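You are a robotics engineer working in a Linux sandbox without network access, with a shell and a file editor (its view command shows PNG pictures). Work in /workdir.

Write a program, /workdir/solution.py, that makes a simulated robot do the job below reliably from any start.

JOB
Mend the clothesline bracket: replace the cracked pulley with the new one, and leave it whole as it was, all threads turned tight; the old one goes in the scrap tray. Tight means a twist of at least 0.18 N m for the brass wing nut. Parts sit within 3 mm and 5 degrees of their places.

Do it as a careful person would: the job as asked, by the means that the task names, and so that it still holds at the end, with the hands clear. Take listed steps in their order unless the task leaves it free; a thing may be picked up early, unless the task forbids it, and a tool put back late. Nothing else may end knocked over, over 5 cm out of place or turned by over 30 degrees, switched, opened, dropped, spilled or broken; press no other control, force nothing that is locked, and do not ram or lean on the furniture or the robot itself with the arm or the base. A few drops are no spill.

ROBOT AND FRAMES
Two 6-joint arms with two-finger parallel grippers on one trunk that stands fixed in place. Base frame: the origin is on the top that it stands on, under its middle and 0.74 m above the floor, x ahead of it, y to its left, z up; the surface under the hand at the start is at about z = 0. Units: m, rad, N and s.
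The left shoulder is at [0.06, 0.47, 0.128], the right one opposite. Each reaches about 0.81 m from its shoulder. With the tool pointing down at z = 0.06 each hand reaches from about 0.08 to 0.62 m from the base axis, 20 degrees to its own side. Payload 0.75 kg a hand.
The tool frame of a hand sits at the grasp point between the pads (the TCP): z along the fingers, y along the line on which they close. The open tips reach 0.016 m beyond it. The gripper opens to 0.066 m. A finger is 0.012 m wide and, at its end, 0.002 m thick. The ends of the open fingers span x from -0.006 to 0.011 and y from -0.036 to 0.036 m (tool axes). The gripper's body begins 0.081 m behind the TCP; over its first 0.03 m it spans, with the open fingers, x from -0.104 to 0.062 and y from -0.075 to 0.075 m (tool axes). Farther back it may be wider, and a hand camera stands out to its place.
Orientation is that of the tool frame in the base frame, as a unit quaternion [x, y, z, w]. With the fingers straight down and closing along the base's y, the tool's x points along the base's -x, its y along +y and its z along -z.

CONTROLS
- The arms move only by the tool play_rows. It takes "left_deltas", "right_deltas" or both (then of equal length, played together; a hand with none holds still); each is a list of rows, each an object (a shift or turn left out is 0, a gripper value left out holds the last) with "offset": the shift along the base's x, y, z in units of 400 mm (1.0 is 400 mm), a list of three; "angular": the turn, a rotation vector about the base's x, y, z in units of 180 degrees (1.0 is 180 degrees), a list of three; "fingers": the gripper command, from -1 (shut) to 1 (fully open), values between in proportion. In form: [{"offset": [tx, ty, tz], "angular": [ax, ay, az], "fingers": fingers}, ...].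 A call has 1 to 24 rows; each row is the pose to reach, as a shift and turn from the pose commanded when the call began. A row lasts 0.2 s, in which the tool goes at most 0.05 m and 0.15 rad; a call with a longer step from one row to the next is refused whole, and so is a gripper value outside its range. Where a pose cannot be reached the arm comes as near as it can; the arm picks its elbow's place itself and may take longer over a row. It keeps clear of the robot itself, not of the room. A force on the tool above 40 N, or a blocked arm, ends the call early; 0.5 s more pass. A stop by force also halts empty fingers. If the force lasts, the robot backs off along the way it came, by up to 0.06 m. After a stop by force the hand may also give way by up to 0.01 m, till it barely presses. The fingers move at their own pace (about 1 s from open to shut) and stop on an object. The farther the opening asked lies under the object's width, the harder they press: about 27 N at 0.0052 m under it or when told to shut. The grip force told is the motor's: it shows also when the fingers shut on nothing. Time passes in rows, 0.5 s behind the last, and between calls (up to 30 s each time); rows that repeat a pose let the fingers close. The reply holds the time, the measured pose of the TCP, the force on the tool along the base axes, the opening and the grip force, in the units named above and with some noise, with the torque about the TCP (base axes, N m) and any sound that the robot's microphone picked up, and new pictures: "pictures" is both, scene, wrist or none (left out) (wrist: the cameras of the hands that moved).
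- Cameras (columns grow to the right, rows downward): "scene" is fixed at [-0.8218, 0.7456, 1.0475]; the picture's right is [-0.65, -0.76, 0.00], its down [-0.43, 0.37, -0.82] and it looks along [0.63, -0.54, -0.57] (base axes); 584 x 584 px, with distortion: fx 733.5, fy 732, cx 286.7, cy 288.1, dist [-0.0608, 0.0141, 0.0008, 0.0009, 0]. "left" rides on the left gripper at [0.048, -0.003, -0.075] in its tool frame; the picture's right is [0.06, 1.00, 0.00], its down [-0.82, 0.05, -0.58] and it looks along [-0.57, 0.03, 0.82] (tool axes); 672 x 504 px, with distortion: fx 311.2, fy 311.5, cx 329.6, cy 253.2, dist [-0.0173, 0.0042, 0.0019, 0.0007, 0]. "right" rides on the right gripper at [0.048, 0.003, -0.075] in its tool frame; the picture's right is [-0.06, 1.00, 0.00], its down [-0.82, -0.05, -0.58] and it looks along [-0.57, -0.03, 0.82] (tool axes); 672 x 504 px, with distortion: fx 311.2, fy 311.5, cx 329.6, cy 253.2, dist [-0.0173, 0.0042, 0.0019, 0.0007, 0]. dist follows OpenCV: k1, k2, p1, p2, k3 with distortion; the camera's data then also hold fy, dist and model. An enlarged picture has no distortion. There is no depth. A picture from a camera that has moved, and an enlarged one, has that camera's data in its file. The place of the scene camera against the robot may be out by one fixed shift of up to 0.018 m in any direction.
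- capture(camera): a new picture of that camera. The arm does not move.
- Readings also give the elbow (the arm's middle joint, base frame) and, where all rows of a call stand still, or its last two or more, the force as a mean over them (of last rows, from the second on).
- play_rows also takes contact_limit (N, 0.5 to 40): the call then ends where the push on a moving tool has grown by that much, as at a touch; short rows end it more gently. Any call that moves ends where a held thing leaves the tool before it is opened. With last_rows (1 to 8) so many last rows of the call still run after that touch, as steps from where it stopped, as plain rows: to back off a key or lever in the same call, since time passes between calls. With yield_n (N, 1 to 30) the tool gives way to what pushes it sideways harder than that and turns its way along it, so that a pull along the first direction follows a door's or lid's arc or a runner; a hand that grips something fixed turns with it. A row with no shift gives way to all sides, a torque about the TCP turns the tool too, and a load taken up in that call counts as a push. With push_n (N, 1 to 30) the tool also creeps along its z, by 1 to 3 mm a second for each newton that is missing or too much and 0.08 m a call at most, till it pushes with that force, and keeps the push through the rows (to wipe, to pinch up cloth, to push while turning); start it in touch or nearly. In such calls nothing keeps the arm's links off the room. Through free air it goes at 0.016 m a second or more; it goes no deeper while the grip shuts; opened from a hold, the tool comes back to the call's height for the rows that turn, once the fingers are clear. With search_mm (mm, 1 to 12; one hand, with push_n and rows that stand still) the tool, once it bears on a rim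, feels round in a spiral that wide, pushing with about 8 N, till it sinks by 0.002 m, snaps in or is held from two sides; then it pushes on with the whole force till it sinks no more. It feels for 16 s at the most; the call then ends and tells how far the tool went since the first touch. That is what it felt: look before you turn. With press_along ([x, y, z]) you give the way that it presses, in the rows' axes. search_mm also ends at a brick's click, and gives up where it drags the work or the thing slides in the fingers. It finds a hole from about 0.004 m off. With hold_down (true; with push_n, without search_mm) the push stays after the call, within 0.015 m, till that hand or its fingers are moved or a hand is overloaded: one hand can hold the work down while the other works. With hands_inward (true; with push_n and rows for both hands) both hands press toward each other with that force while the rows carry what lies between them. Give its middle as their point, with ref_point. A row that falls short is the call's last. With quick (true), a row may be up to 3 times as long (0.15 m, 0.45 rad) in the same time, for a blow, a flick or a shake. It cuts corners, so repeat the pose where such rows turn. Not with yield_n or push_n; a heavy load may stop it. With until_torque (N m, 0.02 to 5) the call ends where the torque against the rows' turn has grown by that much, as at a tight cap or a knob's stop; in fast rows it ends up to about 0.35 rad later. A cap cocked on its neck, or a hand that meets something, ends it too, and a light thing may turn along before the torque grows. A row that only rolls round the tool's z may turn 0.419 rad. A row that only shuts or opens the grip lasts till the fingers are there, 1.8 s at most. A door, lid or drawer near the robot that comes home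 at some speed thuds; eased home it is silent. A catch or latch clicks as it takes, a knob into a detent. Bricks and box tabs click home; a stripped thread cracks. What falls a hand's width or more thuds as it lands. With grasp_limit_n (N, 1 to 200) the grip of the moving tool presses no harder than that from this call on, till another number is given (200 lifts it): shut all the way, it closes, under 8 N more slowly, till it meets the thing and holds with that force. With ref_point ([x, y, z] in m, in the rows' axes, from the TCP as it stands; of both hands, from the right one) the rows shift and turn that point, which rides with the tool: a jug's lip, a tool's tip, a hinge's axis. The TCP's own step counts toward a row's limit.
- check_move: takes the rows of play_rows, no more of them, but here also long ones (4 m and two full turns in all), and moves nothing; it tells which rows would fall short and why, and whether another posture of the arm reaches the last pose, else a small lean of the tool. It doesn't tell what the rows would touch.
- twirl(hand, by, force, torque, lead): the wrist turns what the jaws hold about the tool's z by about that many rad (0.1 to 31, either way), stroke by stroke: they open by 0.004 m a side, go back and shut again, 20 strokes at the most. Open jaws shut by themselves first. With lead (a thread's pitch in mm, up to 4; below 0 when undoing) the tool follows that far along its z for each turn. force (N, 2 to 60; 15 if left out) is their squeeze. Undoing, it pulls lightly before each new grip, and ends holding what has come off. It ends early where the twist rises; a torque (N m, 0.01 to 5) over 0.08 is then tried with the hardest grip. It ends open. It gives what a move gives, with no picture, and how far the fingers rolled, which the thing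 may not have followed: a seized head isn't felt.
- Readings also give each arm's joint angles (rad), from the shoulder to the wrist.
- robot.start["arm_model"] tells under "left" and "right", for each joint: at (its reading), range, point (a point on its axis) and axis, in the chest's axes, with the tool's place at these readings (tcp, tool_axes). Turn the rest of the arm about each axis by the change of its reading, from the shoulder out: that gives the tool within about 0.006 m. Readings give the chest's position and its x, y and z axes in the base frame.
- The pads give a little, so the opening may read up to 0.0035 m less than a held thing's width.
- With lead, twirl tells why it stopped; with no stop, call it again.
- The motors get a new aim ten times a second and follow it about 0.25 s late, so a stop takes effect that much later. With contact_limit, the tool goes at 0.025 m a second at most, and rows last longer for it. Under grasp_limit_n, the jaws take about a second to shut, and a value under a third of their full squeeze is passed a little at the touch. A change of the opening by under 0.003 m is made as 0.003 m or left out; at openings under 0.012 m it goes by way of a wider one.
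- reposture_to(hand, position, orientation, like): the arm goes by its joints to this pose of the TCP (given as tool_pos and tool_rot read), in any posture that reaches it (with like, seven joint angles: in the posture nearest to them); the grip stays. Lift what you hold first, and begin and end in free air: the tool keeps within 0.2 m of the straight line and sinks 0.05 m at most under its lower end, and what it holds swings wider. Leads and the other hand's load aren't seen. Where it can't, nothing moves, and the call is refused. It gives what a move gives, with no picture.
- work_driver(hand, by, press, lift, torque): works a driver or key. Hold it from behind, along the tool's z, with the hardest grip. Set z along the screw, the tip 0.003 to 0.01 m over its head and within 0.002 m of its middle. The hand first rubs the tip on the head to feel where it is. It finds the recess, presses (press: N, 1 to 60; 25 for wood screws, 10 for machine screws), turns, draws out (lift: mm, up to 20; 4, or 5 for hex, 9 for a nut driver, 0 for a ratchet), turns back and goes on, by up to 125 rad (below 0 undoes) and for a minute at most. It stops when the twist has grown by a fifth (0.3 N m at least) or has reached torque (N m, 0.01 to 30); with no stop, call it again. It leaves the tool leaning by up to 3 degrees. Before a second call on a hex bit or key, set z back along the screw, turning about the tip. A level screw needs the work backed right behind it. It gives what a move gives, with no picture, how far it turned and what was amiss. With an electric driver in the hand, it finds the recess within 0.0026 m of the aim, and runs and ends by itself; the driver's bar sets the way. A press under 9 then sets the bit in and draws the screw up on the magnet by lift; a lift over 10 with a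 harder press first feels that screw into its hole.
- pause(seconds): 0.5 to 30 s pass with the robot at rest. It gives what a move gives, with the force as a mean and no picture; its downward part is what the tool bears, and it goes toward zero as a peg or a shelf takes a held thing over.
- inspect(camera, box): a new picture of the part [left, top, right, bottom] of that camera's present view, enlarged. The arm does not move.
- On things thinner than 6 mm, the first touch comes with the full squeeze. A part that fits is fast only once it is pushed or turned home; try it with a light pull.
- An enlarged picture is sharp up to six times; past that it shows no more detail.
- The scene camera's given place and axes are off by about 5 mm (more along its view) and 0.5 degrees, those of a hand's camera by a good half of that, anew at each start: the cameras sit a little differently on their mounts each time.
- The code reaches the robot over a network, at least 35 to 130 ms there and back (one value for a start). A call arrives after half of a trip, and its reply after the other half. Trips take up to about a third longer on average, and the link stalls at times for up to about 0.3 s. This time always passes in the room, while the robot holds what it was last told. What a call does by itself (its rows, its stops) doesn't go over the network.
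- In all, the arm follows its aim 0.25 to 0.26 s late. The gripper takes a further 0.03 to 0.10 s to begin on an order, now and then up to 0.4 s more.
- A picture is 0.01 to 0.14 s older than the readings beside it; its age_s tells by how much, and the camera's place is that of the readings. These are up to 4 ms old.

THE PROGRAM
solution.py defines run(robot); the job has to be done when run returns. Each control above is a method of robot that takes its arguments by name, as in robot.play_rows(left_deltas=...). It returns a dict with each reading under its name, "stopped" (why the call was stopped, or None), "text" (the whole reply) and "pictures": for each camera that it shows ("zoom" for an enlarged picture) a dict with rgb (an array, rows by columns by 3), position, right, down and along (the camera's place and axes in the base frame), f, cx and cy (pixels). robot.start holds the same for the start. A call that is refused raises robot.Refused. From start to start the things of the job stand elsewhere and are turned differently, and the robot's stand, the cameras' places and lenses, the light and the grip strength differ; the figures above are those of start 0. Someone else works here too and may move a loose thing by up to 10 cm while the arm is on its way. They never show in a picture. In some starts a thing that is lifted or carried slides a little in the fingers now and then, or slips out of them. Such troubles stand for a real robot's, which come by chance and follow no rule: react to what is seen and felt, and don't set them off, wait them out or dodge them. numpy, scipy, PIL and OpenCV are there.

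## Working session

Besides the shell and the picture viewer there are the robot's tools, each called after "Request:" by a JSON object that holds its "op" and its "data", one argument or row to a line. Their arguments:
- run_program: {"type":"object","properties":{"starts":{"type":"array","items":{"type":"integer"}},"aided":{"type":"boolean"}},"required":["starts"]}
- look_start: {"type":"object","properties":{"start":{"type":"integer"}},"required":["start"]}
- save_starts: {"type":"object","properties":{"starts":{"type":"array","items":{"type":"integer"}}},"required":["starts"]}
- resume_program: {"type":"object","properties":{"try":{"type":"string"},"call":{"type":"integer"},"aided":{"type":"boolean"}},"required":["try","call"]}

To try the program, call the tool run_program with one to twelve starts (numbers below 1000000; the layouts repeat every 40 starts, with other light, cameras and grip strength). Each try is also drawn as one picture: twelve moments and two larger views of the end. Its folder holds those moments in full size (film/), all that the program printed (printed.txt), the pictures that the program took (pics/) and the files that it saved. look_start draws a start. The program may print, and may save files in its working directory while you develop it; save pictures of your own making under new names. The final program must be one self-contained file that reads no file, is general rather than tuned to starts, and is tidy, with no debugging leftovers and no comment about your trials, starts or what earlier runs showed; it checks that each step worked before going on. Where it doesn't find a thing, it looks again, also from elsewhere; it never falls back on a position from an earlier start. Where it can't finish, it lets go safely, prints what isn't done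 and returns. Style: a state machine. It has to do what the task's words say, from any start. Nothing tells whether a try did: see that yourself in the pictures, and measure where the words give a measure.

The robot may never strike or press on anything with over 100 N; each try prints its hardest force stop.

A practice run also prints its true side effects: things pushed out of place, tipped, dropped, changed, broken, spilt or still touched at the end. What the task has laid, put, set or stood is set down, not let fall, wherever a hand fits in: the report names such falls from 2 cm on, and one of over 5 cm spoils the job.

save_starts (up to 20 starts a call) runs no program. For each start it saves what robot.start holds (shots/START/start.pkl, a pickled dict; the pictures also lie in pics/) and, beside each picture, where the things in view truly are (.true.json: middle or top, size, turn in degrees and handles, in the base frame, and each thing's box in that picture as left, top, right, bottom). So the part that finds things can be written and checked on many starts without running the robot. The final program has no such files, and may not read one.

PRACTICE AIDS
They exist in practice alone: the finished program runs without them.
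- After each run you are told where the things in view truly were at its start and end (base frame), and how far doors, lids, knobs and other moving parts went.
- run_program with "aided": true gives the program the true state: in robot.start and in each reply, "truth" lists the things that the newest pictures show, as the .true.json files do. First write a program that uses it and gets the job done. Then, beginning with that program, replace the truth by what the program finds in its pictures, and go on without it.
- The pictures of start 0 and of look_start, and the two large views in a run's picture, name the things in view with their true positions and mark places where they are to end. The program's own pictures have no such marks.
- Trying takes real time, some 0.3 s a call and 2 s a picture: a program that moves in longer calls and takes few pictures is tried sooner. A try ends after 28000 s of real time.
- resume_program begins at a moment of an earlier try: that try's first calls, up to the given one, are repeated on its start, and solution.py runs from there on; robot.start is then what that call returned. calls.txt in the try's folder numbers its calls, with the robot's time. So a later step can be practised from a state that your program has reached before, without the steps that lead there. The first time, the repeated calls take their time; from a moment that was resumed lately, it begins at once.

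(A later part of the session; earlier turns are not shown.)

Request:
{"op": "run_program", "data": {
  "starts": [93,102,103,110,114,104,105,106,92,116,98,112],
  "aided": true
}}

```text
start 93: the program ran to its end; ended at 1980 s after 928 calls; force stops 0; side effects: none; picture: runs/026_start93/film.png
truly, at the start (base frame, m): pulley middle [0.155, 0.015, 0.068], turned 90.0 degrees; pulley middle [0.01, 0.338, 0.009], turned 63.0 degrees; pulley middle [0.155, 0.195, 0.068], turned 90.0 degrees; keeper bar middle [0.155, 0.105, 0.083], turned 90.0 degrees; brass wing nut middle [0.155, 0.015, 0.099], turned 90.0 degrees; brass wing nut middle [0.155, 0.195, 0.099], turned 90.0 degrees; cracked pulley middle [0.155, 0.105, 0.068], turned 90.0 degrees; scrap tray top [0.173, 0.037, 0.004], turned -14.0 degrees; scrap tray middle [0.173, 0.037, 0.014], turned -14.0 degrees
truly, at the end (base frame, m): pulley middle [0.155, 0.016, 0.068], turned 90.0 degrees; pulley middle [0.155, 0.105, 0.068], turned 78.0 degrees; pulley middle [0.155, 0.195, 0.068], turned 90.0 degrees; keeper bar middle [0.155, 0.105, 0.083], turned 90.0 degrees; brass wing nut middle [0.155, 0.015, 0.099], turned -125.0 degrees; brass wing nut middle [0.155, 0.195, 0.099], turned -126.0 degrees; cracked pulley middle [0.22, 0.031, 0.013], turned -173.0 degrees; scrap tray top [0.209, 0.034, 0.004], turned -14.0 degrees
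928 Done: the bracket is mended.
calls 928 time 1980.0

start 102: the program ran to its end; ended at 1728 s after 861 calls; force stops 0; side effects: none; picture: runs/026_start102/film.png
truly, at the start (base frame, m): pulley middle [0.155, -0.035, 0.068], turned 90.0 degrees; pulley middle [0.236, 0.277, 0.009], turned 1.0 degrees; pulley middle [0.155, 0.145, 0.068], turned 90.0 degrees; keeper bar middle [0.155, 0.055, 0.083], turned 90.0 degrees; brass wing nut middle [0.155, -0.035, 0.099], turned 90.0 degrees; brass wing nut middle [0.155, 0.145, 0.099], turned 90.0 degrees; cracked pulley middle [0.155, 0.055, 0.068], turned 90.0 degrees; scrap tray middle [0.134, 0.027, 0.014], turned 16.0 degrees
truly, at the end (base frame, m): pulley middle [0.155, -0.035, 0.068], turned 90.0 degrees; pulley middle [0.155, 0.055, 0.068], turned 48.0 degrees; pulley middle [0.155, 0.145, 0.068], turned 90.0 degrees; keeper bar middle [0.154, 0.056, 0.083], turned 90.0 degrees; brass wing nut middle [0.155, -0.035, 0.099], turned -127.0 degrees; brass wing nut middle [0.155, 0.145, 0.099], turned -127.0 degrees; cracked pulley middle [0.101, 0.03, 0.013], turned -178.0 degrees; scrap tray top [0.108, 0.037, 0.004], turned 16.0 degrees
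48 unscrew: the fingers missed the wing nut (opening 0.0238)
192 unscrew: the right arm fell short: stopped in row 3 (right hand): the arm was blocked (hand on something outside); the commanded pose is now the measured one
861 Done: the bracket is mended.
calls 861 time 1727.9

start 103: the program ran to its end; ended at 1943 s after 926 calls; force stops 0; side effects: none; picture: runs/026_start103/film.png
truly, at the start (base frame, m): pulley middle [0.195, 0.085, 0.068], turned -90.0 degrees; pulley middle [0.046, -0.121, 0.009], turned 92.0 degrees; pulley middle [0.195, -0.095, 0.068], turned -90.0 degrees; keeper bar middle [0.195, -0.005, 0.083], turned -90.0 degrees; brass wing nut middle [0.195, 0.085, 0.099], turned -90.0 degrees; brass wing nut middle [0.195, -0.095, 0.099], turned -90.0 degrees; cracked pulley middle [0.195, -0.005, 0.068], turned -90.0 degrees; scrap tray top [0.17, -0.019, 0.004], turned 34.0 degrees; leaflet middle [0.435, 0.138, 0.133], turned -88.0 degrees; scrap tray middle [0.17, -0.019, 0.014], turned 34.0 degrees
truly, at the end (base frame, m): pulley middle [0.195, 0.085, 0.068], turned -90.0 degrees; pulley middle [0.195, -0.005, 0.068], turned 46.0 degrees; pulley middle [0.195, -0.095, 0.068], turned -90.0 degrees; keeper bar middle [0.195, -0.004, 0.083], turned -90.0 degrees; brass wing nut middle [0.195, 0.085, 0.099], turned 38.0 degrees; brass wing nut middle [0.195, -0.095, 0.099], turned 47.0 degrees; cracked pulley middle [0.144, -0.015, 0.013], turned 169.0 degrees; scrap tray top [0.151, -0.011, 0.004], turned 34.0 degrees; leaflet middle [0.435, 0.138, 0.133], turned -88.0 degrees
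926 Done: the bracket is mended.
calls 926 time 1943.0

start 110: the program ran to its end; ended at 1875 s after 946 calls; force stops 0; side effects: none; picture: runs/026_start110/film.png
truly, at the start (base frame, m): pulley middle [0.295, 0.085, 0.068], turned -90.0 degrees; pulley middle [0.265, -0.268, 0.009], turned 25.0 degrees; pulley middle [0.295, -0.095, 0.068], turned -90.0 degrees; keeper bar middle [0.295, -0.005, 0.083], turned -90.0 degrees; brass wing nut middle [0.295, 0.085, 0.099], turned -90.0 degrees; brass wing nut middle [0.295, -0.095, 0.099], turned -90.0 degrees; cracked pulley middle [0.295, -0.005, 0.068], turned -90.0 degrees; scrap tray middle [0.324, 0.043, 0.014], turned 128.0 degrees; leaflet middle [0.544, -0.02, 0.133], turned -94.0 degrees
truly, at the end (base frame, m): pulley middle [0.295, 0.085, 0.068], turned -74.0 degrees; pulley middle [0.295, -0.004, 0.068], turned -46.0 degrees; pulley middle [0.295, -0.095, 0.068], turned -90.0 degrees; keeper bar middle [0.296, -0.005, 0.083], turned -90.0 degrees; brass wing nut middle [0.295, 0.085, 0.099], turned 55.0 degrees; brass wing nut middle [0.295, -0.095, 0.099], turned 51.0 degrees; cracked pulley middle [0.352, 0.043, 0.013], turned 83.0 degrees; scrap tray top [0.325, 0.046, 0.004], turned 129.0 degrees
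309 lay_aside: the keeper bar slipped out of the fingers
335 free_tray: the scrap tray cannot be drawn into the open
946 Done: the bracket is mended.
calls 946 time 1874.5

start 114: the program ran to its end; ended at 1876 s after 961 calls; force stops 0; side effects: none; picture: runs/026_start114/film.png
truly, at the start (base frame, m): pulley middle [0.205, -0.085, 0.068], turned 90.0 degrees; pulley middle [0.223, 0.234, 0.009], turned 84.0 degrees; pulley middle [0.205, 0.095, 0.068], turned 90.0 degrees; keeper bar middle [0.205, 0.005, 0.083], turned 90.0 degrees; brass wing nut middle [0.205, -0.085, 0.099], turned 90.0 degrees; brass wing nut middle [0.205, 0.095, 0.099], turned 90.0 degrees; cracked pulley middle [0.205, 0.005, 0.068], turned 90.0 degrees; scrap tray top [0.158, 0.002, 0.004], turned -154.0 degrees; scrap tray middle [0.158, 0.002, 0.014], turned -154.0 degrees
truly, at the end (base frame, m): pulley middle [0.205, -0.085, 0.068], turned 90.0 degrees; pulley middle [0.205, 0.005, 0.068], turned 95.0 degrees; pulley middle [0.205, 0.095, 0.068], turned 90.0 degrees; keeper bar middle [0.204, 0.006, 0.083], turned 90.0 degrees; brass wing nut middle [0.205, -0.085, 0.099], turned -130.0 degrees; brass wing nut middle [0.205, 0.095, 0.099], turned -124.0 degrees; cracked pulley middle [0.145, -0.006, 0.013], turned -173.0 degrees; scrap tray top [0.158, 0.002, 0.004], turned -154.0 degrees
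371 scrap: the cracked pulley is not where it was
450 scrap: the cracked pulley is not where it was
635 mount: the wing nut is not where it was
961 Done: the bracket is mended.
calls 961 time 1875.8

start 104: the program ran to its end; ended at 1762 s after 840 calls; force stops 0; side effects: none; picture: runs/026_start104/film.png
truly, at the start (base frame, m): pulley middle [0.295, 0.085, 0.068], turned -90.0 degrees; pulley middle [0.184, -0.207, 0.009], turned -145.0 degrees; pulley middle [0.295, -0.095, 0.068], turned -90.0 degrees; keeper bar middle [0.295, -0.005, 0.083], turned -90.0 degrees; brass wing nut middle [0.295, 0.085, 0.099], turned -90.0 degrees; brass wing nut middle [0.295, -0.095, 0.099], turned -90.0 degrees; cracked pulley middle [0.295, -0.005, 0.068], turned -90.0 degrees; scrap tray top [0.204, -0.002, 0.004], turned 154.0 degrees; leaflet middle [0.538, -0.09, 0.133], turned -80.0 degrees; scrap tray middle [0.204, -0.002, 0.014], turned 154.0 degrees
truly, at the end (base frame, m): pulley middle [0.295, 0.085, 0.068], turned -90.0 degrees; pulley middle [0.295, -0.005, 0.068], turned -36.0 degrees; pulley middle [0.295, -0.095, 0.068], turned -90.0 degrees; keeper bar middle [0.294, -0.005, 0.083], turned -90.0 degrees; brass wing nut middle [0.295, 0.085, 0.099], turned 41.0 degrees; brass wing nut middle [0.295, -0.095, 0.099], turned 48.0 degrees; cracked pulley middle [0.205, -0.002, 0.013], turned -153.0 degrees; scrap tray top [0.204, -0.002, 0.004], turned 154.0 degrees
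281 unscrew: the left hand cannot reach [0.146 0.147 0.07 ]
283 recover: the left hand cannot reach [0.146 0.146 0.07 ]
840 Done: the bracket is mended.
calls 840 time 1761.8

start 105: the program ran to its end; ended at 1126 s after 591 calls; force stops 0; side effects: none; picture: runs/026_start105/film.png
truly, at the start (base frame, m): pulley middle [0.145, -0.065, 0.068], turned -90.0 degrees; pulley middle [-0.08, -0.122, 0.009], turned 19.0 degrees; pulley middle [0.145, -0.245, 0.068], turned -90.0 degrees; keeper bar middle [0.145, -0.155, 0.083], turned -90.0 degrees; brass wing nut middle [0.145, -0.065, 0.099], turned -90.0 degrees; brass wing nut middle [0.145, -0.245, 0.099], turned -90.0 degrees; cracked pulley middle [0.145, -0.155, 0.068], turned -90.0 degrees; scrap tray top [0.18, 0.145, 0.004], turned -86.0 degrees; leaflet middle [0.454, -0.245, 0.133], turned -103.0 degrees
truly, at the end (base frame, m): pulley middle [0.145, -0.065, 0.068], turned -90.0 degrees; pulley middle [0.145, -0.155, 0.068], turned -18.0 degrees; pulley middle [0.145, -0.245, 0.068], turned -90.0 degrees; keeper bar middle [0.146, -0.156, 0.083], turned -90.0 degrees; brass wing nut middle [0.145, -0.245, 0.105], turned 90.0 degrees; brass wing nut middle [0.269, -0.222, 0.011], turned 90.0 degrees; cracked pulley middle [0.181, 0.151, 0.013], turned -175.0 degrees; scrap tray top [0.18, 0.145, 0.004], turned -86.0 degrees; leaflet middle [0.454, -0.245, 0.133], turned -103.0 degrees; scrap tray middle [0.18, 0.145, 0.014], turned -86.0 degrees
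158 unscrew: the wing nut is not where it was
531 mount: the wing nut is not where it was
543 mount: the wing nut is not where it was
559 mount: the wing nut is not where it was
575 mount: the wing nut is not where it was
591 mount: the wing nut is not where it was
calls 591 time 1125.4

start 106: the program ran to its end; ended at 1715 s after 828 calls; force stops 0; side effects: none; picture: runs/026_start106/film.png
truly, at the start (base frame, m): pulley middle [0.105, -0.035, 0.068], turned 90.0 degrees; pulley middle [0.228, 0.064, 0.009], turned -143.0 degrees; pulley middle [0.105, 0.145, 0.068], turned 90.0 degrees; keeper bar middle [0.105, 0.055, 0.083], turned 90.0 degrees; brass wing nut middle [0.105, -0.035, 0.099], turned 90.0 degrees; brass wing nut middle [0.105, 0.145, 0.099], turned 90.0 degrees; cracked pulley middle [0.105, 0.055, 0.068], turned 90.0 degrees; scrap tray top [0.07, -0.245, 0.004], turned 94.0 degrees; scrap tray middle [0.07, -0.245, 0.014], turned 94.0 degrees
truly, at the end (base frame, m): pulley middle [0.105, -0.035, 0.068], turned 90.0 degrees; pulley middle [0.105, 0.054, 0.068], turned -52.0 degrees; pulley middle [0.105, 0.145, 0.068], turned 90.0 degrees; keeper bar middle [0.104, 0.056, 0.083], turned 90.0 degrees; brass wing nut middle [0.105, -0.035, 0.099], turned -127.0 degrees; brass wing nut middle [0.105, 0.145, 0.099], turned -129.0 degrees; cracked pulley middle [0.075, -0.249, 0.013], turned -175.0 degrees; scrap tray top [0.07, -0.245, 0.004], turned 94.0 degrees; scrap tray middle [0.07, -0.245, 0.014], turned 94.0 degrees
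828 Done: the bracket is mended.
calls 828 time 1714.0

start 92: the program ran to its end; ended at 2007 s after 910 calls; force stops 1, the hardest at 50 N; side effects: none; picture: runs/026_start92/film.png
truly, at the start (base frame, m): pulley middle [0.295, -0.015, 0.068], turned -90.0 degrees; pulley middle [0.263, -0.407, 0.009], turned -49.0 degrees; pulley middle [0.295, -0.195, 0.068], turned -90.0 degrees; keeper bar middle [0.295, -0.105, 0.083], turned -90.0 degrees; brass wing nut middle [0.295, -0.015, 0.099], turned -90.0 degrees; brass wing nut middle [0.295, -0.195, 0.099], turned -90.0 degrees; cracked pulley middle [0.295, -0.105, 0.068], turned -90.0 degrees; scrap tray top [0.33, 0.195, 0.004], turned -86.0 degrees; scrap tray middle [0.33, 0.195, 0.014], turned -86.0 degrees; leaflet middle [0.593, -0.068, 0.133], turned -82.0 degrees
truly, at the end (base frame, m): pulley middle [0.295, -0.015, 0.068], turned -90.0 degrees; pulley middle [0.295, -0.105, 0.068], turned -142.0 degrees; pulley middle [0.295, -0.195, 0.068], turned -90.0 degrees; keeper bar middle [0.295, -0.106, 0.083], turned -90.0 degrees; brass wing nut middle [0.295, -0.015, 0.099], turned 39.0 degrees; brass wing nut middle [0.295, -0.195, 0.099], turned 36.0 degrees; cracked pulley middle [0.331, 0.201, 0.013], turned 7.0 degrees; scrap tray top [0.33, 0.201, 0.004], turned -86.0 degrees; scrap tray middle [0.33, 0.201, 0.014], turned -86.0 degrees
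300 unscrew: the right arm fell short: stopped in row 1 (right hand): the held thing left the tool; the commanded pose is now the measured one
301 recover: the left arm fell short: stopped in row 1 (right hand): the held thing left the tool; the commanded pose is now the measured one
834 tighten: the right arm fell short: stopped in row 9 (right hand): the force on the tool passed its limit at 50 N (the readings are from after the stop); the commanded pose is now the measured one
910 Done: the bracket is mended.
calls 910 time 2006.5

start 116: the program ran to its end; ended at 1760 s after 836 calls; force stops 0; side effects: none; picture: runs/026_start116/film.png
truly, at the start (base frame, m): pulley middle [0.195, -0.015, 0.068], turned -90.0 degrees; pulley middle [0.145, -0.024, 0.009], turned 161.0 degrees; pulley middle [0.195, -0.195, 0.068], turned -90.0 degrees; keeper bar middle [0.195, -0.105, 0.083], turned -90.0 degrees; brass wing nut middle [0.195, -0.015, 0.099], turned -90.0 degrees; brass wing nut middle [0.195, -0.195, 0.099], turned -90.0 degrees; cracked pulley middle [0.195, -0.105, 0.068], turned -90.0 degrees; scrap tray top [0.23, 0.195, 0.004], turned -86.0 degrees; leaflet middle [0.507, -0.202, 0.133], turned -75.0 degrees; scrap tray middle [0.23, 0.195, 0.014], turned -86.0 degrees
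truly, at the end (base frame, m): pulley middle [0.195, -0.015, 0.068], turned -90.0 degrees; pulley middle [0.195, -0.105, 0.068], turned -111.0 degrees; pulley middle [0.195, -0.195, 0.068], turned -90.0 degrees; keeper bar middle [0.194, -0.106, 0.083], turned -90.0 degrees; brass wing nut middle [0.195, -0.015, 0.099], turned -127.0 degrees; brass wing nut middle [0.195, -0.195, 0.099], turned 48.0 degrees; cracked pulley middle [0.227, 0.204, 0.013], turned -175.0 degrees; scrap tray top [0.229, 0.2, 0.004], turned -86.0 degrees; scrap tray middle [0.229, 0.2, 0.014], turned -86.0 degrees; leaflet middle [0.507, -0.202, 0.133], turned -75.0 degrees
836 Done: the bracket is mended.
calls 836 time 1759.4

start 98: the program ran to its end; ended at 1722 s after 833 calls; force stops 0; side effects: none; picture: runs/026_start98/film.png
truly, at the start (base frame, m): pulley middle [0.195, -0.015, 0.068], turned -90.0 degrees; pulley middle [0.018, -0.267, 0.009], turned -110.0 degrees; pulley middle [0.195, -0.195, 0.068], turned -90.0 degrees; keeper bar middle [0.195, -0.105, 0.083], turned -90.0 degrees; brass wing nut middle [0.195, -0.015, 0.099], turned -90.0 degrees; brass wing nut middle [0.195, -0.195, 0.099], turned -90.0 degrees; cracked pulley middle [0.195, -0.105, 0.068], turned -90.0 degrees; scrap tray top [0.23, 0.195, 0.004], turned -86.0 degrees; leaflet middle [0.435, -0.16, 0.133], turned -75.0 degrees; scrap tray middle [0.23, 0.195, 0.014], turned -86.0 degrees
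truly, at the end (base frame, m): pulley middle [0.195, -0.015, 0.068], turned -90.0 degrees; pulley middle [0.195, -0.105, 0.068], turned 163.0 degrees; pulley middle [0.195, -0.195, 0.068], turned -90.0 degrees; keeper bar middle [0.195, -0.105, 0.083], turned -90.0 degrees; brass wing nut middle [0.195, -0.015, 0.099], turned -125.0 degrees; brass wing nut middle [0.195, -0.195, 0.099], turned 50.0 degrees; cracked pulley middle [0.231, 0.196, 0.013], turned -176.0 degrees; scrap tray top [0.23, 0.195, 0.004], turned -86.0 degrees; scrap tray middle [0.23, 0.195, 0.014], turned -86.0 degrees; leaflet middle [0.435, -0.16, 0.133], turned -75.0 degrees
833 Done: the bracket is mended.
calls 833 time 1722.0

start 112: the program ran to its end; ended at 1657 s after 825 calls; force stops 0; side effects: none; picture: runs/026_start112/film.png
truly, at the start (base frame, m): pulley middle [0.205, 0.065, 0.068], turned 90.0 degrees; pulley middle [0.013, 0.207, 0.009], turned 62.0 degrees; pulley middle [0.205, 0.245, 0.068], turned 90.0 degrees; keeper bar middle [0.205, 0.155, 0.083], turned 90.0 degrees; brass wing nut middle [0.205, 0.065, 0.099], turned 90.0 degrees; brass wing nut middle [0.205, 0.245, 0.099], turned 90.0 degrees; cracked pulley middle [0.205, 0.155, 0.068], turned 90.0 degrees; scrap tray top [0.17, -0.145, 0.004], turned 94.0 degrees
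truly, at the end (base frame, m): pulley middle [0.205, 0.065, 0.068], turned 90.0 degrees; pulley middle [0.205, 0.155, 0.068], turned 8.0 degrees; pulley middle [0.205, 0.244, 0.068], turned 90.0 degrees; keeper bar middle [0.205, 0.156, 0.083], turned 90.0 degrees; brass wing nut middle [0.205, 0.065, 0.099], turned 42.0 degrees; brass wing nut middle [0.205, 0.245, 0.099], turned -127.0 degrees; cracked pulley middle [0.17, -0.153, 0.013], turned 4.0 degrees; scrap tray top [0.17, -0.149, 0.004], turned 94.0 degrees; scrap tray middle [0.17, -0.149, 0.014], turned 94.0 degrees
825 Done: the bracket is mended.
calls 825 time 1656.3
```

```bash
cd /workdir/dev; cat src/00_head.py src/10_shapes.py src/20_sight.py
```

```text
"""Mend the clothesline bracket: swap its cracked pulley for the new one.

The hand cameras are aligned on their own fingers and the arms on the bracket.  Every
loose thing is followed by fitting its shape to the pictures.  A state machine (Job)
picks the next step from what is known about the things and checks each step by sight.
Lengths are in metres, except in the shape tables, which are in millimetres.
"""
import itertools
from collections import Counter, namedtuple

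import cv2
import numpy as np
from scipy import ndimage
from scipy.spatial import ConvexHull
from scipy.spatial.transform import Rotation

# ---------------------------------------------------------------- poses

UP = np.array([0.0, 0.0, 1.0])


def turn(vector):
    return cv2.Rodrigues(np.asarray(vector, float))[0]


def frame(rotation, position):
    pose = np.eye(4)
    pose[:3, :3], pose[:3, 3] = rotation, position
    return pose


def at(x=0.0, y=0.0, z=0.0, yaw=0.0):
    return frame(turn([0, 0, yaw]), [x, y, z])


def turned(x=0.0, y=0.0, z=0.0):
    return frame(turn([x, y, z]), [0, 0, 0])


def inverse(pose):
    return frame(pose[:3, :3].T, -pose[:3, :3].T @ pose[:3, 3])


def apply(pose, points):
    return np.asarray(points) @ pose[:3, :3].T + pose[:3, 3]


def gap(goal, pose):
    """The shift and the turn (six numbers) that bring pose to goal."""
    return np.r_[goal[:3, 3] - pose[:3, 3], Rotation.from_matrix(goal[:3, :3] @ pose[:3, :3].T).as_rotvec()]


def moved(pose, change):
    return frame(turn(change[3:]) @ pose[:3, :3], pose[:3, 3] + change[:3])


def shifted(pose, shift):
    return frame(pose[:3, :3], pose[:3, 3] + shift)


def spun(pose, pivot, angle):
    """The pose turned about the upright line through pivot, anticlockwise from above."""
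    return at(*pivot, angle) @ at(*-pivot) @ pose


def level(pose):
    return at(*pose[:3, 3], yaw_of(pose))


def yaw_of(pose):
    return np.arctan2(pose[1, 0], pose[0, 0])


def yaw_from(start, pose):
    return wrap(yaw_of(pose) - yaw_of(start))


def tilt_of(pose):
    return np.arccos(np.clip(pose[2, 2], -1, 1))


def apart(one, other):
    """The level distance between two poses."""
    return np.hypot(*(one[:2, 3] - other[:2, 3]))


def wrap(angle, period=2 * np.pi):
    return (angle + period / 2) % period - period / 2


def hand_down(x, y, z, yaw=0.0, lean=0.0):
    """A tool pose with the fingers down, leant about the line on which they close."""
    return at(x, y, z, yaw) @ turned(y=np.pi + lean)


# ---------------------------------------------------------------- shapes

# A body is a list of convex parts.  A part without a colour only hides what lies behind
# it; a traced part has an outline that is sharp enough to measure with.
Part = namedtuple('Part', 'colour points traced', defaults=[True])


def angles(count, span=2 * np.pi):
    return np.arange(count) * span / count


def box(xs, ys, zs):
    return np.array(list(itertools.product(xs, ys, zs))) / 1000


def disc(radius, zs, x=0, y=0, corners=40):
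    return np.array([(x + radius * np.cos(a), y + radius * np.sin(a), z) for a in angles(corners) for z in zs]) / 1000


def pulley_body(colour, x=0, z=0):
    return [Part(colour, disc(28, (z, z + 2.5), x)), Part(colour, disc(28, (z + 15.5, z + 18), x))]


def nut_body():
    wing = ((5, 2.5), (7, 2.5), (15, 7.3), (18, 12.8), (17.6, 19), (15.5, 21), (12.5, 21), (5.5, 10.5))
    wings = [np.array([(side * x, y, z) for x, z in wing for y in (-1.6, 1.6)]) / 1000 for side in (-1, 1)]
    return [Part('brass', points) for points in [disc(7, (0, 11), corners=24)] + wings]


def bar_body():
    holes = [Part('hole', disc(3.6, (10.1,), x, corners=16)) for x in (-90, 0, 90)]
    return [Part(None, box((-112, 112), (-12, 12), (0, 9.9))), Part('grey', box((-112, 112), (-12.25, 12.25), (10,)))] + holes


def tray_body():
    corners = itertools.product((-1, 1), repeat=2)
    rings = [disc(9, (z,), sx * (51 - inset), sy * (46 - inset), 16) for sx, sy in corners for z, inset in ((0, 2), (28, 0))]
    return [Part('red', np.vstack(rings))]


def bracket_body():
    """What stays in place: arm, blocks, wall plate, pins and the two sound pulleys."""
    parts = [Part(None, box((-163, 184), (-12.5, 12.5), (31, 55))), Part('grey', box((-160, 184), (-11, 11), (56,)), False),
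             Part(None, box((183, 188), (-41, 41), (3, 84))), Part(None, disc(4, (56.5, 86), corners=8))]
    for x in (-140, 152):
        parts += [Part(None, box((x - 16, x + 16), (-51, 51), (0, 35))), Part(None, box((x - 9, x + 9), (-15, 15), (31, 59)))]
    for x in (-90, 90):
        parts += pulley_body('green', x, 59) + [Part(None, disc(3, (88.2, 102.5), x, corners=8))]
    return parts


def finger_slice(width, side, height):
    """The corners of a finger's cross-section, so many millimetres behind its tip."""
    inner, outer, z = width * 500, width * 500 + 1.83 + 0.435 * height, 16 - height
    corners = [(-2.35 - 0.361 * height, inner + 0.102 * height), (-2.35 - 0.361 * height, outer),
               (7.6 + 0.203 * height, outer), (7.6 + 0.203 * height, inner + 0.102 * height)]
    return np.array([(x, side * y, z) for x, y in corners]) / 1000


def fingers_body(width):
    return [Part('dark', np.vstack([finger_slice(width, side, height) for height in span]), span[0] == 0)
            for side in (-1, 1) for span in ((0, 40), (36, 95))]


def hand_points(width):
    """Points spread over the fingers, their rail, the camera, the handle and the wrist."""
    def grid(*spans):
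        return box(*(np.linspace(low, high, 1 + int(np.ceil((high - low) / 16))) for low, high in spans))
    points = []
    for side, height in itertools.product((-1, 1), (0, 6, 12, 20, 28, 36, 45, 55, 65, 80, 95)):
        corners = finger_slice(width, side, min(height, 65))
        corners[:, 2] = (16 - height) / 1000
        corners[2:, 0] += 0.009 * (height >= 55)
        points += [corners, (corners + np.roll(corners, 1, axis=0)) / 2]
    points += [grid((-24, 24), (-75, 75), (-81, -81)), grid((45, 66), (-22, 22), (-72, -72)),
               box((-24, 0, 24), (-75, 75), (-110,)), box((66,), (-22, 0, 22), (-95,)),
               grid((-110, -30), (-22, 22), (-106, -106)), box((-110,), (-22, 0, 22), (-126, -146)),
               disc(34, (-125, -155, -185, -215), corners=8)]
    return np.vstack(points)


def solid(points):
    """The faces of a convex solid, as rows of outward normal and offset."""
    return np.unique(ConvexHull(points).equations.round(5), axis=0)


def solids_of(body):
    return [solid(part.points) for part in body if np.ptp(part.points[:, 2]) > 0]


def grasp_at(height, yaw, lean=0.0, x=0.0, y=0.0):
    """The tool's pose on a thing when the middle of the pads' ends is at that height on it."""
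    return hand_down(x, y, height, yaw, lean) @ at(-0.0023, 0, -0.012)


# points: spread over its surface; yaws: turns at which it looks different; width: across the grasp;
# opening: of the fingers that go round it; grasps: the tool's poses on it, in groups of like ones.
Kind = namedtuple('Kind', 'body solids points height yaws width opening grasps')


def pulley_kind(colour):
    points = disc(28, (0, 18), corners=16)
    grasps = [[grasp_at(0.007, yaw, lean) for yaw in angles(16)] for lean in np.radians([0, -15, 15, -30, 30])]
    return Kind(pulley_body(colour), [solid(points)], points, 0.018, [0.0], 0.056, 0.066, grasps)


NUT = Kind(nut_body(), solids_of(nut_body()), np.vstack([part.points for part in nut_body()])[::3], 0.021,
           angles(12, np.pi), 0.014, 0.05, [[grasp_at(0.0075, yaw) for yaw in angles(2)]])
BAR = Kind(bar_body(), solids_of(bar_body()), box(np.linspace(-112, 112, 15), (-12, 12), (0, 10)), 0.01,
           angles(24, np.pi), 0.024, 0.05, [[grasp_at(0.006, yaw)] for yaw in angles(2)])
TRAY = Kind(tray_body(),
            [solid(box((side * 54, side * 60), (-55, 55), (0, 28))) for side in (-1, 1)]
            + [solid(box((-60, 60), (side * 49, side * 55), (0, 28))) for side in (-1, 1)],
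            box(np.linspace(-58, 58, 7), np.linspace(-53, 53, 7), (2, 20)), 0.028, angles(12, np.pi), 0.003, 0.024,
            [[grasp_at(0.02, yaw + flip, 0, *apply(at(yaw=yaw), [along, wall, 0])[:2]) for flip in angles(2)
              for yaw, wall in zip(angles(4), (0.053, 0.058) * 2) for along in (-0.03, 0, 0.03)]])
BRACKET = Kind(bracket_body(), solids_of(bracket_body()), None, 0.1, [], 0, 0, [])
POLE = [solid(disc(50, (0, 40), corners=12)),
        solid(np.vstack([disc(42, (40,), corners=12), disc(30, (110,), corners=12)])),
        solid(np.vstack([disc(23, (100,), corners=12), disc(23, (600,), -160, corners=12)]))]


# ---------------------------------------------------------------- sight

WOOD = np.array([180.0, 135.0, 78.0])
Stroke = namedtuple('Stroke', 'part own corners')
Fit = namedtuple('Fit', 'values spread support edges')


def white_balance(pictures):
    """Channel gains that bring the table top to its standard colour."""
    pixels = np.vstack([cv2.blur(picture['rgb'], (5, 5))[:250:4, ::4].reshape(-1, 3) for picture in pictures]) + 1.0
    red, green, blue = pixels.T
    wood = (red > 50) & (blue < 0.65 * red) & (green > 0.5 * red) & (green < red)
    return WOOD / np.median(pixels[wood], axis=0) if wood.sum() > 100 else np.ones(3)


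def camera_pose(picture):
    axes = np.array([picture['right'], picture['down'], picture['along']], float).T
    return frame(Rotation.from_matrix(axes).as_matrix(), picture['position'])


def sample(image, pixels):
    pixels = np.asarray(pixels, np.float32)
    return cv2.remap(image, pixels[..., 0], pixels[..., 1], cv2.INTER_LINEAR, borderMode=cv2.BORDER_REPLICATE)


class View:
    """One picture, with the camera's pose in the room and the bodies known to be in it."""

    def __init__(self, picture, gains):
        self.focus = np.array([picture['f'], picture.get('fy', picture['f'])])
        self.centre = np.array([picture['cx'], picture['cy']])
        matrix = np.eye(3)
        matrix[:2, :2], matrix[:2, 2] = np.diag(self.focus), self.centre
        rgb = cv2.undistort(np.ascontiguousarray(picture['rgb']), matrix, np.array(picture.get('dist', [0] * 5), float))
        self.size = np.array(rgb.shape[1::-1])
        r, g, b = cv2.split(cv2.GaussianBlur(rgb * gains.astype(np.float32), (0, 0), 0.8))
        pale = b - 0.7 * g + 17
        # A field falls off across a thing's edge.  For cream, any change of colour counts.
        self.field = {'green': g - r, 'red': r - 1.4 * g, 'brass': -pale, 'grey': pale, 'cream': cv2.merge([r, g, b]),
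                      'hole': -pale, 'dark': -r - g - b}
        grey = (b > 0.8 * g) & (g > 55) & (r < 1.3 * g) & (r > 0.8 * g)
        # Brass mirrors what is near it, so on steel or under the hand it is only yellower than its surroundings.
        blueness = (b + 4) / (g + 1)
        light, dim = (cv2.morphologyEx(image, cv2.MORPH_BLACKHAT, np.ones((51, 51))) for image in (pale, blueness))
        self.shows = {
            'green': g - r > 0.08 * (g + r) + 3,
            'red': r > 1.9 * g + 10,
            'brass': ((pale < -14) | (pale < 15) & (light > 32) | (blueness < 0.3) & (dim > 0.18)) & (r > 1.1 * g),
            'grey': grey,
            'cream': (g > 0.83 * r) & (g < r) & (b * r < g * (1.85 * g - 0.8 * r)) & (b < 0.88 * g) & (b > 0.5 * g) & (g > 45),
            'hole': ~grey,
            'dark': np.maximum(r, b) < 75,
            'wood': (abs(r - 1.22 * g - 15) < 12 + np.maximum(pale, 0)) & (pale > -15) & (b < 0.87 * g) & (r > 1.15 * g) & (g > 45)}
        self.pose = np.eye(4)
        self.below = []     # (body, pose) of the things in the room
        self.above = []     # (body, pose) of the fingers and of what they hold

    def pixels(self, points):
        """Where points given in the camera's axes show."""
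        return points[..., :2] / np.maximum(points[..., 2:], 1e-4) * self.focus + self.centre

    def inside(self, pixels, margin=3):
        return ((pixels > margin) & (pixels < self.size - 1 - margin)).all(axis=-1)

    def ground(self, pixel, height):
        """The point at that height which shows at the pixel, or None above the horizon."""
        ray = self.pose[:3, :3] @ np.r_[(pixel - self.centre) / self.focus, 1]
        return self.pose[:3, 3] + ray * (height - self.pose[2, 3]) / ray[2] if ray[2] < -0.2 else None

    def corners(self, part, pose):
        """The corners of a part's outline, in the camera's axes."""
        points = apply(inverse(self.pose) @ pose, part.points)
        behind = points[:, 2] < 0.01
        if behind.all():
            return None
        if behind.any():
            a, b = points[behind][:, None], points[~behind][None]
            cuts = a + (b - a) * (0.01 - a[..., 2:]) / (b[..., 2:] - a[..., 2:])
            points = np.vstack([points[~behind], cuts.reshape(-1, 3)])
        return points[cv2.convexHull(self.pixels(points).astype(np.float32), returnPoints=False)[:, 0]]

    def paint(self, body=(), pose=None, held=False):
        """Draw all parts from the bottom up.  Gives them and, per pixel, the number of the top one."""
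        def parts(bodies, own=False):
            return [(part, where, own) for parts, where in bodies for part in parts]

        def height(layer):
            heights = apply(layer[1], layer[0].points)[:, 2]
            return min(heights.mean(), heights.min() + 0.006)
        own = parts([(body, pose)], True)
        layers = sorted(parts(self.below) + own * (not held), key=height) + parts(self.above) + own * held
        strokes, numbers = [], np.full(self.size[::-1], -1, np.int16)
        for part, where, is_own in layers:
            corners = self.corners(part, where)
            if corners is None:
                continue
            outline = np.round(self.pixels(corners) * 8).astype(np.int32)
            cv2.fillConvexPoly(numbers, outline, len(strokes), shift=3)
            if not is_own and part.colour in (None, 'dark', 'brass'):
                cv2.polylines(numbers, [outline], True, len(strokes), 4, shift=3)
            strokes.append(Stroke(part, is_own, corners))
        return strokes, numbers

    def outline(self, body, pose, held):
        """Points on the body's visible edges: per colour, in the body's axes, with pixels and normals."""
        strokes, numbers = self.paint(body, pose, held)
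        colours = np.array([stroke.part.colour for stroke in strokes] + [None])
        for number, (part, own, corners) in enumerate(strokes):
            if not (own and part.colour and part.traced):
                continue
            ends = np.vstack([corners, corners[:1]])
            path = self.pixels(ends)
            sides = np.diff(path, axis=0)
            length = np.r_[0, np.cumsum(np.hypot(*sides.T) + 1e-9)]
            spots = np.arange(1, length[-1], 4.0 if length[-1] > 200 else 2.5)
            pixels = np.c_[np.interp(spots, length, path[:, 0]), np.interp(spots, length, path[:, 1])]
            depths = 1 / np.interp(spots, length, 1 / ends[:, 2])
            normals = (sides[:, ::-1] * [1, -1] / np.diff(length)[:, None])[np.searchsorted(length, spots) - 1]
            keep = self.inside(pixels, 5)
            pixels, depths, normals = pixels[keep], depths[keep], normals[keep]
            inner, outer = (numbers[tuple(np.round(pixels + step * normals).astype(int).T[::-1])] for step in (-1.5, 2.5))
            keep = (colours[inner] == part.colour) & (outer < number) & (colours[outer] != part.colour)
            if keep.any():
                points = np.c_[(pixels - self.centre) / self.focus, np.ones(len(pixels))] * depths[:, None]
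                yield part.colour, apply(inverse(pose) @ self.pose, points[keep]), pixels[keep], normals[keep]

    def edges(self, colour, pixels, normals, reach):
        """For each point, how far along its normal the colour ends, or NaN if it does not."""
        steps = np.arange(-reach - 2, reach + 2.1, 0.5)
        lines = pixels[:, None] + normals[:, None] * steps[:, None]
        field, shows = sample(self.field[colour], lines), sample(self.shows[colour].view(np.uint8), lines) > 0
        fall = field[:, 3:-5] - field[:, 5:-3]
        fall = np.linalg.norm(fall, axis=2) if fall.ndim == 3 else fall
        proper = (shows[:, :-8] | shows[:, 2:-6]) & ~shows[:, 8:] & self.inside(lines[:, 4:-4])
        worth = fall * proper / (1 + (steps[4:-4] / reach) ** 2)
        rows, best = np.arange(len(pixels)), np.clip(worth.argmax(axis=1), 1, fall.shape[1] - 2)
        a, b, c = (fall[rows, best + k] for k in (-1, 0, 1))
        offsets = steps[4:-4][best] + 0.5 * np.clip((a - c) / np.minimum(2 * (a - 2 * b + c), -1e-6), -1, 1)
        return np.where(proper[rows, best] & (b > 2), offsets, np.nan)

    def match(self, body, pose, reach, held=False):
        """Slide the body's picture by up to reach pixels.  Gives the best agreement (up to 1) and its pose."""
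        strokes, numbers = self.paint(body, pose, held)
        own = [number for number, stroke in enumerate(strokes) if stroke.own]
        if not own:
            return 0.0, pose
        numbers = numbers[::2, ::2]
        covered = np.array([not stroke.own and number > own[0] for number, stroke in enumerate(strokes)] + [False])[numbers]
        alone = np.full(np.add(numbers.shape, 2 * reach), -1, np.int16)
        for number in own:
            outline = np.round((self.pixels(strokes[number].corners) / 2 + reach) * 8).astype(np.int32)
            cv2.fillConvexPoly(alone, outline, number, shift=3)
        left, top, wide, high = cv2.boundingRect(cv2.dilate((alone >= 0).view(np.uint8), np.ones((9, 9))))
        half, total, most = reach // 2, 0.0, 0.0
        for colour in {part.colour for part in body} - {None, 'hole'}:
            is_colour = np.array([stroke.part.colour == colour for stroke in strokes] + [False])
            area = is_colour[alone[top:top + high, left:left + wide]].astype(np.float32)
            if area.sum() < 4:
                continue
            rim = cv2.dilate(area, np.ones((7, 7))) - area
            template = area / area.sum() - rim / max(rim.sum(), 1)
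            foreign = is_colour[numbers] & ~np.isin(numbers, own)
            seen = np.pad(np.where(covered | foreign, 0, self.shows[colour][::2, ::2] - 0.5).astype(np.float32), reach + half)
            total = total + cv2.matchTemplate(seen[top:top + high + 2 * half, left:left + wide + 2 * half], template, cv2.TM_CCORR)
            most += 1
        if not most:
            return 0.0, pose
        _, best, _, spot = cv2.minMaxLoc(total)
        middle = apply(pose, np.vstack([part.points for part in body if part.colour]).mean(axis=0))
        there = self.ground(self.pixels(apply(inverse(self.pose), middle)) + 2 * (np.array(spot) - half), middle[2])
        return (0.0, pose) if there is None else (best / most, shifted(pose, there - middle))

    def fit(self, body, place, spread, start=None, held=False, reaches=(10, 6, 3, 2)):
        """Fit the body's outline to the picture.

        place(values) gives the body's pose; the values are expected round zero, with the
        covariance spread @ spread.T.  The first edges are sought from the pose start.
        """
        x, camera = np.zeros(spread.shape[1]), inverse(self.pose)
        for reach in reaches:
            traces = list(self.outline(body, place(spread @ x) if start is None else start, held))
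            if not traces:
                return Fit(spread @ x, spread, 0.0, 0)
            offsets = np.concatenate([self.edges(colour, pixels, normals, reach) for colour, _, pixels, normals in traces])
            found = np.isfinite(offsets)
            points, pixels, normals = (np.vstack([trace[k] for trace in traces])[found] for k in (1, 2, 3))
            targets = (pixels * normals).sum(axis=1) + offsets[found]

            def misses(x):
                return (self.pixels(apply(camera @ place(spread @ x), points)) * normals).sum(axis=1) - targets
            for scale in (100 if start is not None else reach, reach / 2, reach / 4):
                miss = misses(x)
                slopes = np.array([misses(x + step) - miss for step in np.eye(len(x)) * 1e-3]).T * 1e3
                weighted = slopes.T / (1 + (miss / scale) ** 2)
                normal = weighted @ slopes + np.eye(len(x))
                x = x - np.linalg.solve(normal, weighted @ miss + x)
            start = None
        good = int((abs(misses(x)) < 1.2).sum())
        return Fit(spread @ x, spread @ np.linalg.inv(np.linalg.cholesky(normal)).T, good / len(found), good)

    def blobs(self, colour, height):
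        """The places at that height of the patches of a colour that no known body explains."""
        strokes, numbers = self.paint()
        unexplained = self.shows[colour] & np.array([stroke.part.colour not in (colour, 'dark') for stroke in strokes] + [True])[numbers]
        _, _, stats, middles = cv2.connectedComponentsWithStats(cv2.dilate(unexplained.view(np.uint8), np.ones((3, 3))))
        for area, middle in zip(stats[1:, cv2.CC_STAT_AREA], middles[1:]):
            point = self.ground(middle, height)
            if point is not None and area > 40:
                distance = np.linalg.norm(point - self.pose[:3, 3])
                depth = (point - self.pose[:3, 3]) @ self.pose[:3, 2]
                yield point, area * depth ** 3 / distance / self.focus.prod()
```

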